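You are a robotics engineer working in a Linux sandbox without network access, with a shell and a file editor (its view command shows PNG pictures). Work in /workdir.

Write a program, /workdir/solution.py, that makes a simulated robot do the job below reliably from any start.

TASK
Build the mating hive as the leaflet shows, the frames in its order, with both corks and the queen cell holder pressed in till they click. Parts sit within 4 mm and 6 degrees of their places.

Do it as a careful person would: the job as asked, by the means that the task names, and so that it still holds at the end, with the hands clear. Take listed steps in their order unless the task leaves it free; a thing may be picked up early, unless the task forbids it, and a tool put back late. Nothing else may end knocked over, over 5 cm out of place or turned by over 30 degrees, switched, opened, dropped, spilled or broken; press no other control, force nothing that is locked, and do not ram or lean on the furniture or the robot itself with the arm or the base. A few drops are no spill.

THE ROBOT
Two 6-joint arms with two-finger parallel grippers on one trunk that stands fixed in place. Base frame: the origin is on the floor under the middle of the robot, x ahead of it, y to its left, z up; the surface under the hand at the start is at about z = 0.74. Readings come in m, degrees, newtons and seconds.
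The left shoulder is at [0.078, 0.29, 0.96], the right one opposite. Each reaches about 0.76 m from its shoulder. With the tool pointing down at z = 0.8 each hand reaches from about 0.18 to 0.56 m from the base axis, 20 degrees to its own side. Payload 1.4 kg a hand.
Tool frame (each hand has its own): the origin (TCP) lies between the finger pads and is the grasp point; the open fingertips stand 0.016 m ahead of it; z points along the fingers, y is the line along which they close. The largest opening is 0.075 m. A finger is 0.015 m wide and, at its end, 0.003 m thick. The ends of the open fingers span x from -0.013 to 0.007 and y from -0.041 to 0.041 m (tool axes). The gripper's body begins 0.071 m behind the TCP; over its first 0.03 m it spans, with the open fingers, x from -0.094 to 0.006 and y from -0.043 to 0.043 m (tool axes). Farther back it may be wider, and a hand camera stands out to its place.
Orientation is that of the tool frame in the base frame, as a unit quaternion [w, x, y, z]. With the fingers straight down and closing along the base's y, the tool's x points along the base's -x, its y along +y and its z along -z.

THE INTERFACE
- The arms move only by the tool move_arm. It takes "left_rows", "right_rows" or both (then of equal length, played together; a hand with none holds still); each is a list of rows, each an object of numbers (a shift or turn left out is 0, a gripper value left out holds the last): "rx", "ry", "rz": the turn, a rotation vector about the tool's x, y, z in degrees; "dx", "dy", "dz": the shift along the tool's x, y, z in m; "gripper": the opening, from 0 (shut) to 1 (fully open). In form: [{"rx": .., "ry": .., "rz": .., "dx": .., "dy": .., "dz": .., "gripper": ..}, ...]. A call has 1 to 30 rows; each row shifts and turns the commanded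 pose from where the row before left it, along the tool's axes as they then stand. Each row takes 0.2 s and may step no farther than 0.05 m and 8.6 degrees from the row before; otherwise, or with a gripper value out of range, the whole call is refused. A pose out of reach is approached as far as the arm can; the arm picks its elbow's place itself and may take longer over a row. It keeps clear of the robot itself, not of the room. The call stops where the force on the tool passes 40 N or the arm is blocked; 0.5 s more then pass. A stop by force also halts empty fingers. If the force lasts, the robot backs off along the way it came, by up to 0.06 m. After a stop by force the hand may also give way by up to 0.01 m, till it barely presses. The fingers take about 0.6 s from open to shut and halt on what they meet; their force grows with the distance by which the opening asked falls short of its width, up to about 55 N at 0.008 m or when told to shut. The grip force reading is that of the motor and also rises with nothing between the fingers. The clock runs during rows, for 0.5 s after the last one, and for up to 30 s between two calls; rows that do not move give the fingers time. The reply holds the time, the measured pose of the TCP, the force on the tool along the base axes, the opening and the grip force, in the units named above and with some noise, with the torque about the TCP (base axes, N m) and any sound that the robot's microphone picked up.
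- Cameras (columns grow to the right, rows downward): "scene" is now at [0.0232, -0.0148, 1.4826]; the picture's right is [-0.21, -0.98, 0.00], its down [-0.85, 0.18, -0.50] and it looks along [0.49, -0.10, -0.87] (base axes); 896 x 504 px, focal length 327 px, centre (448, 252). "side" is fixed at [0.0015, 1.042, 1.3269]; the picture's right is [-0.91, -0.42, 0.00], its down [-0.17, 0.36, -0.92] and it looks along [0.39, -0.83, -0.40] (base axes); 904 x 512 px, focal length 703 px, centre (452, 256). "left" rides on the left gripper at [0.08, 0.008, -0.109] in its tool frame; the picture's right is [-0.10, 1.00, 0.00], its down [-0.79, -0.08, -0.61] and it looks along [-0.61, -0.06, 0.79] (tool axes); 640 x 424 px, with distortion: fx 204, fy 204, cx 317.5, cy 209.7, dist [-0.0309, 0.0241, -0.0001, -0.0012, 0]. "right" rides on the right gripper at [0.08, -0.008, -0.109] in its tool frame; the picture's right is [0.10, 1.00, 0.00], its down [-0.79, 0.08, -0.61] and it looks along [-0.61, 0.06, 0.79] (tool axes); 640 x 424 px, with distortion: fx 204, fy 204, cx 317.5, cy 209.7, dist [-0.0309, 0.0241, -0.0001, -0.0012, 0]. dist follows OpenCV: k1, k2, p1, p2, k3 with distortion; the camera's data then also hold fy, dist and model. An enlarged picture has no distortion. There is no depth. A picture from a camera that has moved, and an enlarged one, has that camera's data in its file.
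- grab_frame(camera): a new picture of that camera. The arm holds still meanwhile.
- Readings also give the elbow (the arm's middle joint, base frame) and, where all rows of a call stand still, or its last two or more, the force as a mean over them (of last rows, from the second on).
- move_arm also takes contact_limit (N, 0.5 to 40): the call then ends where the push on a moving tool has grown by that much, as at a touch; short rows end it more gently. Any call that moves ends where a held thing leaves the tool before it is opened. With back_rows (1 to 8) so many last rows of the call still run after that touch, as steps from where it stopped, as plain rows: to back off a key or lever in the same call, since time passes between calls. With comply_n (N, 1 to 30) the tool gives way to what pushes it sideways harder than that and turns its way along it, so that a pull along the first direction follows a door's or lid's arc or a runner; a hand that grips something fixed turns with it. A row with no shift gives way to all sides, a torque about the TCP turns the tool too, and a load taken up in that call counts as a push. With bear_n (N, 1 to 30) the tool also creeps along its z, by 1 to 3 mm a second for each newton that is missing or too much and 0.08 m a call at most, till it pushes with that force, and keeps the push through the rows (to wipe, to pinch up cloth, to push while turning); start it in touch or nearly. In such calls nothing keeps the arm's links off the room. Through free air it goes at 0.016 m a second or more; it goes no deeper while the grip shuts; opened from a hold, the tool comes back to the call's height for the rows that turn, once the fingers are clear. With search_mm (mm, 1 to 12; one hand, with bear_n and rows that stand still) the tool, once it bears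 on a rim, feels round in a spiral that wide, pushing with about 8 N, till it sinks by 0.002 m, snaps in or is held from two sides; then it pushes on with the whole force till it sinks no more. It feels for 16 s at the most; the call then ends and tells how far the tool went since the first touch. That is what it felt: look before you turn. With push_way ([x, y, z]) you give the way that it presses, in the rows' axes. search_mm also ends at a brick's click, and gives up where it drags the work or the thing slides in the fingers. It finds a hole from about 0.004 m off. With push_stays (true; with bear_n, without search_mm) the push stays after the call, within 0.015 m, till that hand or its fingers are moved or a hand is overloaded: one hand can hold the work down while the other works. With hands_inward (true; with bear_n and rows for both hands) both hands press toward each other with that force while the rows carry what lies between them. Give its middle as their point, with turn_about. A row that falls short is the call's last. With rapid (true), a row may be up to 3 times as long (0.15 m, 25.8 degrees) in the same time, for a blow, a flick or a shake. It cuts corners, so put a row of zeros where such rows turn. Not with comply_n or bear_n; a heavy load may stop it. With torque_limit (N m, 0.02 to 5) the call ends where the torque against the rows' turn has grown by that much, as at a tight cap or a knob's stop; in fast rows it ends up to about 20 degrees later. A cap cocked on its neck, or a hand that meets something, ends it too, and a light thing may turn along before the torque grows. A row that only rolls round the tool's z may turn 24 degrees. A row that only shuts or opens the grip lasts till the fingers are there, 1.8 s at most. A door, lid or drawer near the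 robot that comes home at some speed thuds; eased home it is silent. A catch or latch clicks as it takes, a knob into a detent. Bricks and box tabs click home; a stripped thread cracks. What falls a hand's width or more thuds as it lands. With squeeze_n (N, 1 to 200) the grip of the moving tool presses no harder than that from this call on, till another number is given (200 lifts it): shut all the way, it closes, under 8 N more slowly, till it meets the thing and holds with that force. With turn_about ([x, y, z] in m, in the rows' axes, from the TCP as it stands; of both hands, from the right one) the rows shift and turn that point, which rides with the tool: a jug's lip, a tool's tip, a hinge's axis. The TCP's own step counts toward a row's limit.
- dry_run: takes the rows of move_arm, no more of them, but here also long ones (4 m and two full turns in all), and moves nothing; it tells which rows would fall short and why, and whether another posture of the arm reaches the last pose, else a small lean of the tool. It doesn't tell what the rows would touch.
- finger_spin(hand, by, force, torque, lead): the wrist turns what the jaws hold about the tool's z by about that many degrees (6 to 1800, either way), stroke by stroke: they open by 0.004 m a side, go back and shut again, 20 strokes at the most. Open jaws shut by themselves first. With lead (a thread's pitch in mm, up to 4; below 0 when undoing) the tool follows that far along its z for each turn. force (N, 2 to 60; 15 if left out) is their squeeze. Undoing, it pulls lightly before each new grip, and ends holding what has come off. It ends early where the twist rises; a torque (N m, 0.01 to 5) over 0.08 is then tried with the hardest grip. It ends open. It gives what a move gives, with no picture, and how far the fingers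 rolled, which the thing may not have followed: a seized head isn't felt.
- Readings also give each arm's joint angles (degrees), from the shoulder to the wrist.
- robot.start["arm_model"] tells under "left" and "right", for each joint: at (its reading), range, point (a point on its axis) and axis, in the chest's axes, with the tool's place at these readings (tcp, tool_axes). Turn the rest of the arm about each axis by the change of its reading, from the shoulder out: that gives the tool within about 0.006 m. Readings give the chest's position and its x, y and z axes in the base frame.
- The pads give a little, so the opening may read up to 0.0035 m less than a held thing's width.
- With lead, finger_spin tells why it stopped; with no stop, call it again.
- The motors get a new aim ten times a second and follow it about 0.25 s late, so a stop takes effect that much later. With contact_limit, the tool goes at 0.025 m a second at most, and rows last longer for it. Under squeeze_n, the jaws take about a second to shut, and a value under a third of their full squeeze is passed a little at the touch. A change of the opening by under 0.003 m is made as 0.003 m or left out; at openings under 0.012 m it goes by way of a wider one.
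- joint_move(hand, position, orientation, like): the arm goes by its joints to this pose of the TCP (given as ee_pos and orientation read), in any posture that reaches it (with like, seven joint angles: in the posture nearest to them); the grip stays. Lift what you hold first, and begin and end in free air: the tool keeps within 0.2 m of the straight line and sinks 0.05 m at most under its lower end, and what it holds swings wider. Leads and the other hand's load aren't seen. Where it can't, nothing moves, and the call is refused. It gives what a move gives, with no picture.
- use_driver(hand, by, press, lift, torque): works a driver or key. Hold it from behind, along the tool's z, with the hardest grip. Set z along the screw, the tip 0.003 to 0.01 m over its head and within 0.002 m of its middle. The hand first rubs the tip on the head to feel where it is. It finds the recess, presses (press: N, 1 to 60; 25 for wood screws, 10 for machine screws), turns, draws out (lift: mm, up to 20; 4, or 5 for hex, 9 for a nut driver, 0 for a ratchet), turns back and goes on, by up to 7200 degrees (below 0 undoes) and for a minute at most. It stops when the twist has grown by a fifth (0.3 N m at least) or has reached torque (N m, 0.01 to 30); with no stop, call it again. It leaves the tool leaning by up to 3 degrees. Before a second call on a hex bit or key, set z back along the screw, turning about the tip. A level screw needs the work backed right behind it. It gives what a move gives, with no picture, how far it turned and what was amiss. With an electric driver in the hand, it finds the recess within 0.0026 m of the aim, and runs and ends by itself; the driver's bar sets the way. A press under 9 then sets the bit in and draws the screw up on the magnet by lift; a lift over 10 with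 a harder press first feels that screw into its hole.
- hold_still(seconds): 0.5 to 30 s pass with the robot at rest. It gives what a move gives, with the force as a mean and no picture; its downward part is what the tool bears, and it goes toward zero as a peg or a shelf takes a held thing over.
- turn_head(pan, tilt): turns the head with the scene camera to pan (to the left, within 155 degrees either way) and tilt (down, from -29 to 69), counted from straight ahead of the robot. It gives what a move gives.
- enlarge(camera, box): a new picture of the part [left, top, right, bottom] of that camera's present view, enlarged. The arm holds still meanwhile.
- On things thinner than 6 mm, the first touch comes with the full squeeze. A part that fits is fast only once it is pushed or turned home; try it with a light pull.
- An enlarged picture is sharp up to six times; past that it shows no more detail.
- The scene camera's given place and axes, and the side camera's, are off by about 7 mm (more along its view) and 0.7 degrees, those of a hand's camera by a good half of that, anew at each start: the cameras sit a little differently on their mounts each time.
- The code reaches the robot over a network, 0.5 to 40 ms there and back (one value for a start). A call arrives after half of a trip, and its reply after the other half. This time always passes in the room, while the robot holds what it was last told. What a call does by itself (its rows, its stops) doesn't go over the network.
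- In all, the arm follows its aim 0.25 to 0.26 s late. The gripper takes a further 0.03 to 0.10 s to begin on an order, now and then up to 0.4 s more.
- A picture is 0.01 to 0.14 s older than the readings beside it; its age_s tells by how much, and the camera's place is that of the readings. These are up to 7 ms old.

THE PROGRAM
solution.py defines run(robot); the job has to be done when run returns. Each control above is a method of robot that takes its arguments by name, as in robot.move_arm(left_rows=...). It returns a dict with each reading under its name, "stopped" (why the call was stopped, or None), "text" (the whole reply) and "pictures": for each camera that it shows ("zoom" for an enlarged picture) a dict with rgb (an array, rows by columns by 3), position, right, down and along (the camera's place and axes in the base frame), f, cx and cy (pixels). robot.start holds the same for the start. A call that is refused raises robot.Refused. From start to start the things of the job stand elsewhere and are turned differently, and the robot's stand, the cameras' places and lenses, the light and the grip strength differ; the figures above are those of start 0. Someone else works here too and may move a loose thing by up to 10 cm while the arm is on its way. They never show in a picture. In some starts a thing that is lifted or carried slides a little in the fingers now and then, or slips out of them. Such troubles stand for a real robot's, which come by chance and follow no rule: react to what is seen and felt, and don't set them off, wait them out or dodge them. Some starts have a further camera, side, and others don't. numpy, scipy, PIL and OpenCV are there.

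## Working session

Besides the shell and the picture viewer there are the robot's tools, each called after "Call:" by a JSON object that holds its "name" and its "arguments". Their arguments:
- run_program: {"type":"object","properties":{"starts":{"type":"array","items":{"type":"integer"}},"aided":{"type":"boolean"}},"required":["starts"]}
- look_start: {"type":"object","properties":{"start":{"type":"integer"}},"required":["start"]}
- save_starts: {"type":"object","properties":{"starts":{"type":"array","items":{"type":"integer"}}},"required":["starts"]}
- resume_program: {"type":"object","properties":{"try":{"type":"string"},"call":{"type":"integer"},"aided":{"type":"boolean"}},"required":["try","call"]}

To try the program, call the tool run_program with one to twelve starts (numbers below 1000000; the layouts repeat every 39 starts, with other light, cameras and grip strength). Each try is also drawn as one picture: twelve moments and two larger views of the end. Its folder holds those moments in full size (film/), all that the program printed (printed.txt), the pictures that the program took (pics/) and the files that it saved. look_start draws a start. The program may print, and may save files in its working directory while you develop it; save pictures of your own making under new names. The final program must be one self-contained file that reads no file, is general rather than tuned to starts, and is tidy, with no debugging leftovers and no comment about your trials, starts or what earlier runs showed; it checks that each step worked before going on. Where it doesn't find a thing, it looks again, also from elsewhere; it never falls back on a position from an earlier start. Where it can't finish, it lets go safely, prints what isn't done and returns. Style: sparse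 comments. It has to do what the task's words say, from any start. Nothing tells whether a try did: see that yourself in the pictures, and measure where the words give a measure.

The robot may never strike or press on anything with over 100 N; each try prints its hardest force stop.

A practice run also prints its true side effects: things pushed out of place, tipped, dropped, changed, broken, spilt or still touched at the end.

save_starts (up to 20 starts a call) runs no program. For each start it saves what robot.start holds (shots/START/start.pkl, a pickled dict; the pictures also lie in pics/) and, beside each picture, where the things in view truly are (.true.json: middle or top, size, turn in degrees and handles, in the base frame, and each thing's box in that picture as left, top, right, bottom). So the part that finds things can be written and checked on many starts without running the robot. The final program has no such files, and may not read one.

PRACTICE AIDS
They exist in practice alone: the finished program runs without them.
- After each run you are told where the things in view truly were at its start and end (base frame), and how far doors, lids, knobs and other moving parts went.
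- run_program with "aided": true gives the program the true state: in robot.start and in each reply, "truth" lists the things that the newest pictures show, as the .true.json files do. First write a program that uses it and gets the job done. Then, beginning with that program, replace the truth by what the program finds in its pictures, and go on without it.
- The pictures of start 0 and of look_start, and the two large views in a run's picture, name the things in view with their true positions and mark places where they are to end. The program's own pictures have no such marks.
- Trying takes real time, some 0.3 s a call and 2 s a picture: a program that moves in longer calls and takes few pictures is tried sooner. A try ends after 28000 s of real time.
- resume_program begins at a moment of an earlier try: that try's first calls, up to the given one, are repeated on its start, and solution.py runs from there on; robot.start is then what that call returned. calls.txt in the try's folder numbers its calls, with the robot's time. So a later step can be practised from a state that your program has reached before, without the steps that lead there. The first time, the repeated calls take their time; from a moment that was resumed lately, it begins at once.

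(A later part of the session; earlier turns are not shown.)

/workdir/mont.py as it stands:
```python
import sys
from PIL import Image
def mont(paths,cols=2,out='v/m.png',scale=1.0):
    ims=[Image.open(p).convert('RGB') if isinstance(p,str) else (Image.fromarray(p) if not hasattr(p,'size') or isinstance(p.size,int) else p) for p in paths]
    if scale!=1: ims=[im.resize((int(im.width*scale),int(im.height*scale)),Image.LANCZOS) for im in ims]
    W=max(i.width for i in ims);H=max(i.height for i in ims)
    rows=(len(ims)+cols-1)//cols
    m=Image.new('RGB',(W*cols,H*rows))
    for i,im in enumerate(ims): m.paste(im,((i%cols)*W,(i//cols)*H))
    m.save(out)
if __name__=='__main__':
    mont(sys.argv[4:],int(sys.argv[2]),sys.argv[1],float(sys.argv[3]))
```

View /workdir/v/m.png

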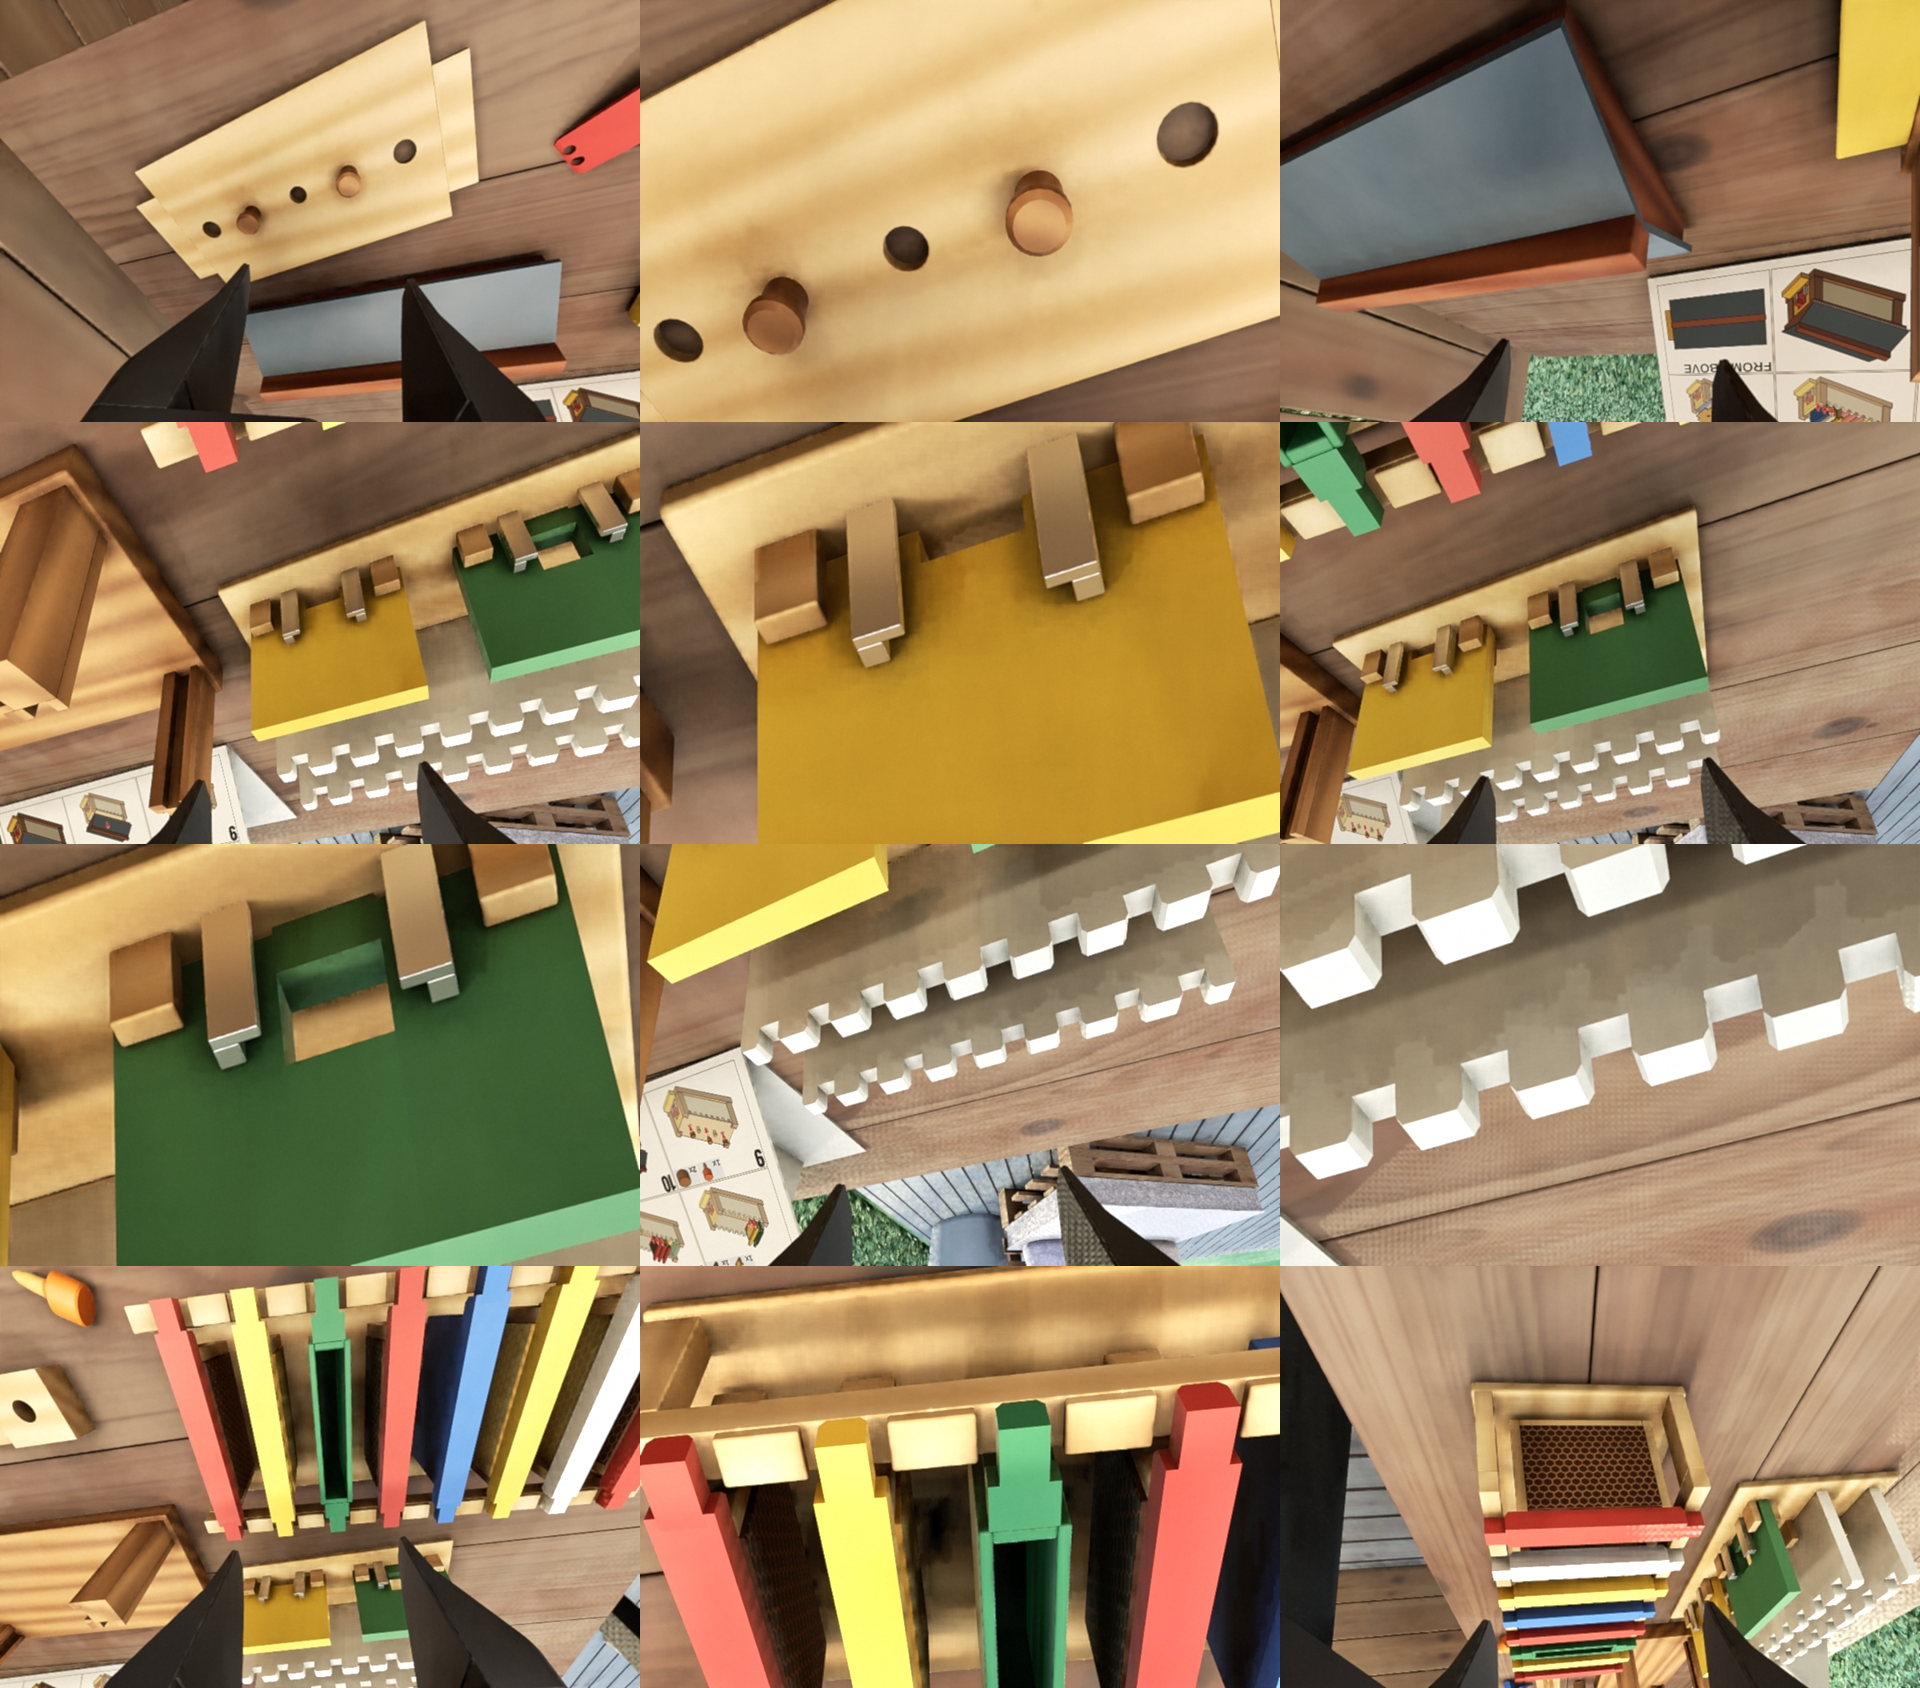

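View /workdir/v/m2.png

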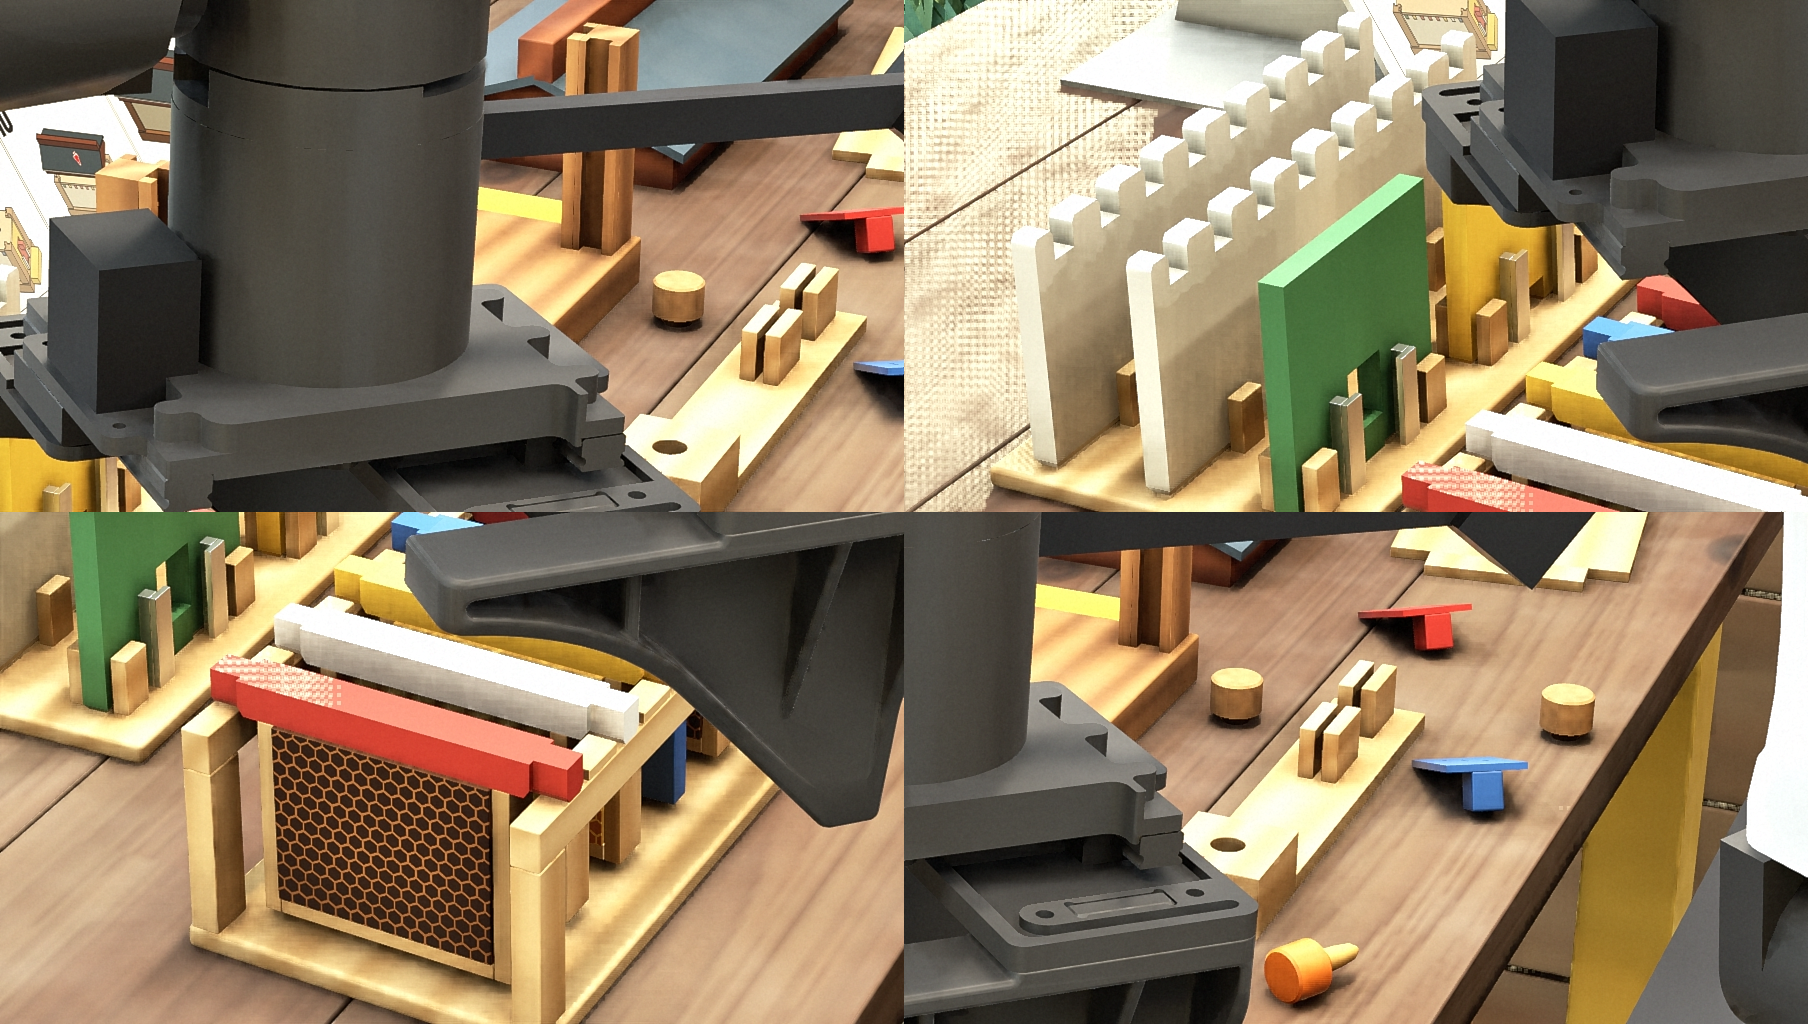

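```bash
cd /workdir
cat > bp.py <<'EOF'
import json,numpy as np
np.set_printoptions(precision=1,suppress=True)
def cam(p): return {k:(np.array(v) if isinstance(v,list) else v) for k,v in json.load(open(p+'.json')).items()}
def ray(c,u,v): return c['along']+c['right']*(u-c['cx'])/c['f']+c['down']*(v-c['cy'])/c['f']
def bp(c,u,v,z):
    d=ray(c,u,v); return (c['position']+d*(z/1000-c['position'][2])/d[2])*1000
def height(c,u0,v0,z0,u1,v1):
    P=bp(c,u0,v0,z0)/1000; d=ray(c,u1,v1); t=((P-c['position'])[:2]@d[:2])/(d[:2]@d[:2]); return (c['position'][2]+t*d[2])*1000
if __name__=='__main__':
    R='runs/002_start0/pics/'
    c=cam(R+'011_zoom')
    print('base',bp(c,127,386,740),bp(c,658,317,740),height(c,127,386,740,124,360),bp(c,100,143,754))
    print('post foot',bp(c,131,355,754),bp(c,181,349,754),bp(c,607,294,754),bp(c,653,289,754),'top z',height(c,131,355,754,114,238),height(c,653,289,754,693,170))
    for p in ((114,238),(171,231),(111,193),(166,188),(97,20),(146,14),(98,56),(640,177),(693,170),(678,127)): print(p,bp(c,*p,852))
    print('landing',bp(c,704,254,754),bp(c,650,109,754),height(c,700,272,740,704,254))
    c=cam(R+'012_zoom');o=896
    print('tray',[bp(c,u-o,v,740) for u,v in((1039,306),(1464,243))],height(c,1039-o,306,740,1033-o,277))
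    print([bp(c,u-o,v,762) for u,v in((1033,277),(1131,267),(1028,210),(1121,199),(1078,241),(1065,241),(1092,241))])
    print('slot',height(c,1293-o,243,745,1295-o,224),[bp(c,u-o,v,762) for u,v in((1295,224),(1355,217),(1287,194),(1347,187),(1391,209),(1452,202))],bp(c,1293-o,243,745))
    print('cork',[bp(c,u-o,v,760) for u,v in((1357,105),(1400,105),(1518,335),(1568,335))])
    print('holder',[bp(c,u-o,v,748) for u,v in((965,340),(953,380),(998,348),(988,390),(1031,385))])
    c=cam(R+'013_zoom');o=504
    print('frack',[bp(c,u,v-o,740) for u,v in((177,934),(698,877))],[bp(c,u,v-o,820) for u,v in((117,881),(683,817),(172,676),(681,626))],height(c,698,877-o,740,683,817-o))
    print('bars',[bp(c,u,v-o,832) for u,v in((629,817),(648,815),(633,619),(651,617),(627,797),(657,795),(140,870),(196,659))])
    c=cam(R+'014_zoom')
    print('wrack',[bp(c,u-896,v-o,748) for u,v in((1118,938),(1583,871),(1563,677))],[bp(c,u-896,v-o,840) for u,v in((1088,803),(1286,775),(1348,769),(1537,742),(1535,727),(1091,722),(1540,662),(1136,714),(1169,711),(1192,707),(1098,651))])
    print('block',[bp(c,u-896,v-o,748) for u,v in((1144,916),(1172,912),(1185,912),(1207,909),(1259,901),(1279,898),(1292,895),(1321,891))],height(c,1144-896,916-o,748,1136-896,895-o),height(c,1185-896,912-o,748,1170-896,873-o))
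    c=cam(R+'015_zoom');o=1008
    print('crown',[bp(c,u,v-o,745) for u,v in((335,1345),(608,1272),(325,1379),(355,1371),(393,1490),(424,1481),(654,1289),(741,1389),(421,1416),(532,1384),(640,1353),(408,1414),(434,1418))],[bp(c,u,v-o,767) for u,v in((489,1386),(599,1355),(473,1386),(505,1386))])
    print('roof',[bp(c,u,v-o,812) for u,v in((162,1131),(169,1148),(560,1087),(572,1103))],[bp(c,u,v-o,765) for u,v in((190,1280),(596,1229),(111,1103),(476,1061))],height(c,169,1148-o,812,167,1170-o))
EOF
python3 bp.py | sed 's/array//g'
```

```text
base [466.9   5.7 740. ] [ 469.1 -272.2  740. ] 765.7200649420049 [613.    7.9 754. ]
post foot [476.3   2.  754. ] [476.2 -23.3 754. ] [ 478.2 -245.1  754. ] [ 477.8 -269.6  754. ] top z 858.3646081995928 858.0043176495179
(114, 238) [480.6   2.9 852. ]
(171, 231) [480.9 -23.5 852. ]
(111, 193) [506.3   2.3 852. ]
(166, 188) [505.6 -23.6 852. ]
(97, 20) [616.2   1.2 852. ]
(146, 14) [616.9 -24.  852. ]
(98, 56) [591.9   2.4 852. ]
(640, 177) [ 480.9 -246.9  852. ]
(693, 170) [ 481.4 -273.   852. ]
(678, 127) [ 507.6 -273.4  852. ]
landing [ 495.2 -302.3  754. ] [ 594.2 -301.4  754. ] 756.4890508857817
tray [([353.1, -29.7, 740. ]), ([ 356.4, -264.5,  740. ])] 777.1561351259763
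[([359.9, -27.9, 762. ]), ([358.3, -79.6, 762. ]), ([398. , -29.6, 762. ]), ([397.5, -80.3, 762. ]), ([376.6, -54. , 762. ]), ([377.5, -47.1, 762. ]), ([375.5, -61.3, 762. ])]
slot 767.2503693857581 [([ 370.1, -170.6,  762. ]), ([ 369.6, -203.5,  762. ]), ([ 387.9, -170.3,  762. ]), ([ 387.4, -203.6,  762. ]), ([ 371.5, -223.9,  762. ]), ([ 370.9, -257.8,  762. ])] [ 367.1 -170.6  745. ]
cork [([ 437.5, -222.6,  760. ]), ([ 434.1, -246.9,  760. ]), ([ 295.5, -270. ,  760. ]), ([ 292. , -295.3,  760. ])]
holder [([336.9,  10.6, 748. ]), ([317. ,  18.4, 748. ]), ([330.3,  -5.9, 748. ]), ([309.5,   1.3, 748. ]), ([309. , -20.6, 748. ])]
frack [([342.6, 361.8, 740. ]), ([334.4,  68.1, 740. ])] [([342.5, 359.1, 820. ]), ([336.5,  66.4, 820. ]), ([462.8, 356.7, 820. ]), ([455.5,  63.9, 820. ])] 823.5602746946599
bars [([335.1,  93.2, 832. ]), ([334.9,  83.3, 832. ]), ([456.7,  90.3, 832. ]), ([456.7,  79.8, 832. ]), ([346.5,  94.2, 832. ]), ([345.4,  78.4, 832. ]), ([341.3, 342.2, 832. ]), ([464.7, 338.9, 832. ])]
wrack [([541.4, 274.8, 748. ]), ([549.7,  34.4, 748. ]), ([687.5,  38.4, 748. ])] [([558.9, 263. , 840. ]), ([562.9, 169.4, 840. ]), ([562.4, 139.5, 840. ]), ([566.5,  47.1, 840. ]), ([576.3,  47.7, 840. ]), ([610.3, 268.1, 840. ]), ([619.2,  43.6, 840. ]), ([612.5, 246.4, 840. ]), ([612.2, 230.1, 840. ]), ([613.3, 218.9, 840. ]), ([658.6, 270.7, 840. ])]
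block [([553.2, 263. , 748. ]), ([553.7, 248.8, 748. ]), ([552.8, 242. , 748. ]), ([553.1, 230.8, 748. ]), ([554.3, 204.1, 748. ]), ([554.8, 193.8, 748. ]), ([555.7, 187.2, 748. ]), ([556.2, 172.1, 748. ])] 766.5651367752138 782.585539385166
crown [([ 436.1, -472.9,  745. ]), ([ 465.7, -686.2,  745. ]), ([ 412.5, -455.3,  745. ]), ([ 415.4, -477.4,  745. ]), ([ 332.8, -463.6,  745. ]), ([ 335.8, -485.3,  745. ]), ([ 448.1, -709.6,  745. ]), ([ 368. , -719.9,  745. ]), ([ 378.4, -504.7,  745. ]), ([ 390.3, -587.4,  745. ]), ([ 402.2, -670.6,  745. ]), ([ 380.9, -497.1,  745. ]), ([ 375.9, -512.3,  745. ])] [([ 382.3, -542.8,  767. ]), ([ 393.7, -624.3,  767. ]), ([ 383.7, -532.8,  767. ]), ([ 380.9, -552.8,  767. ])]
roof [([ 579.7, -387.4,  812. ]), ([ 564.3, -386.8,  812. ]), ([ 580.3, -682. ,  812. ]), ([ 564.9, -682.1,  812. ])] [([ 487.1, -385.9,  765. ]), ([ 489. , -680.4,  765. ]), ([ 649.2, -384.9,  765. ]), ([ 652.3, -678.6,  765. ])] 790.5717550008994
```

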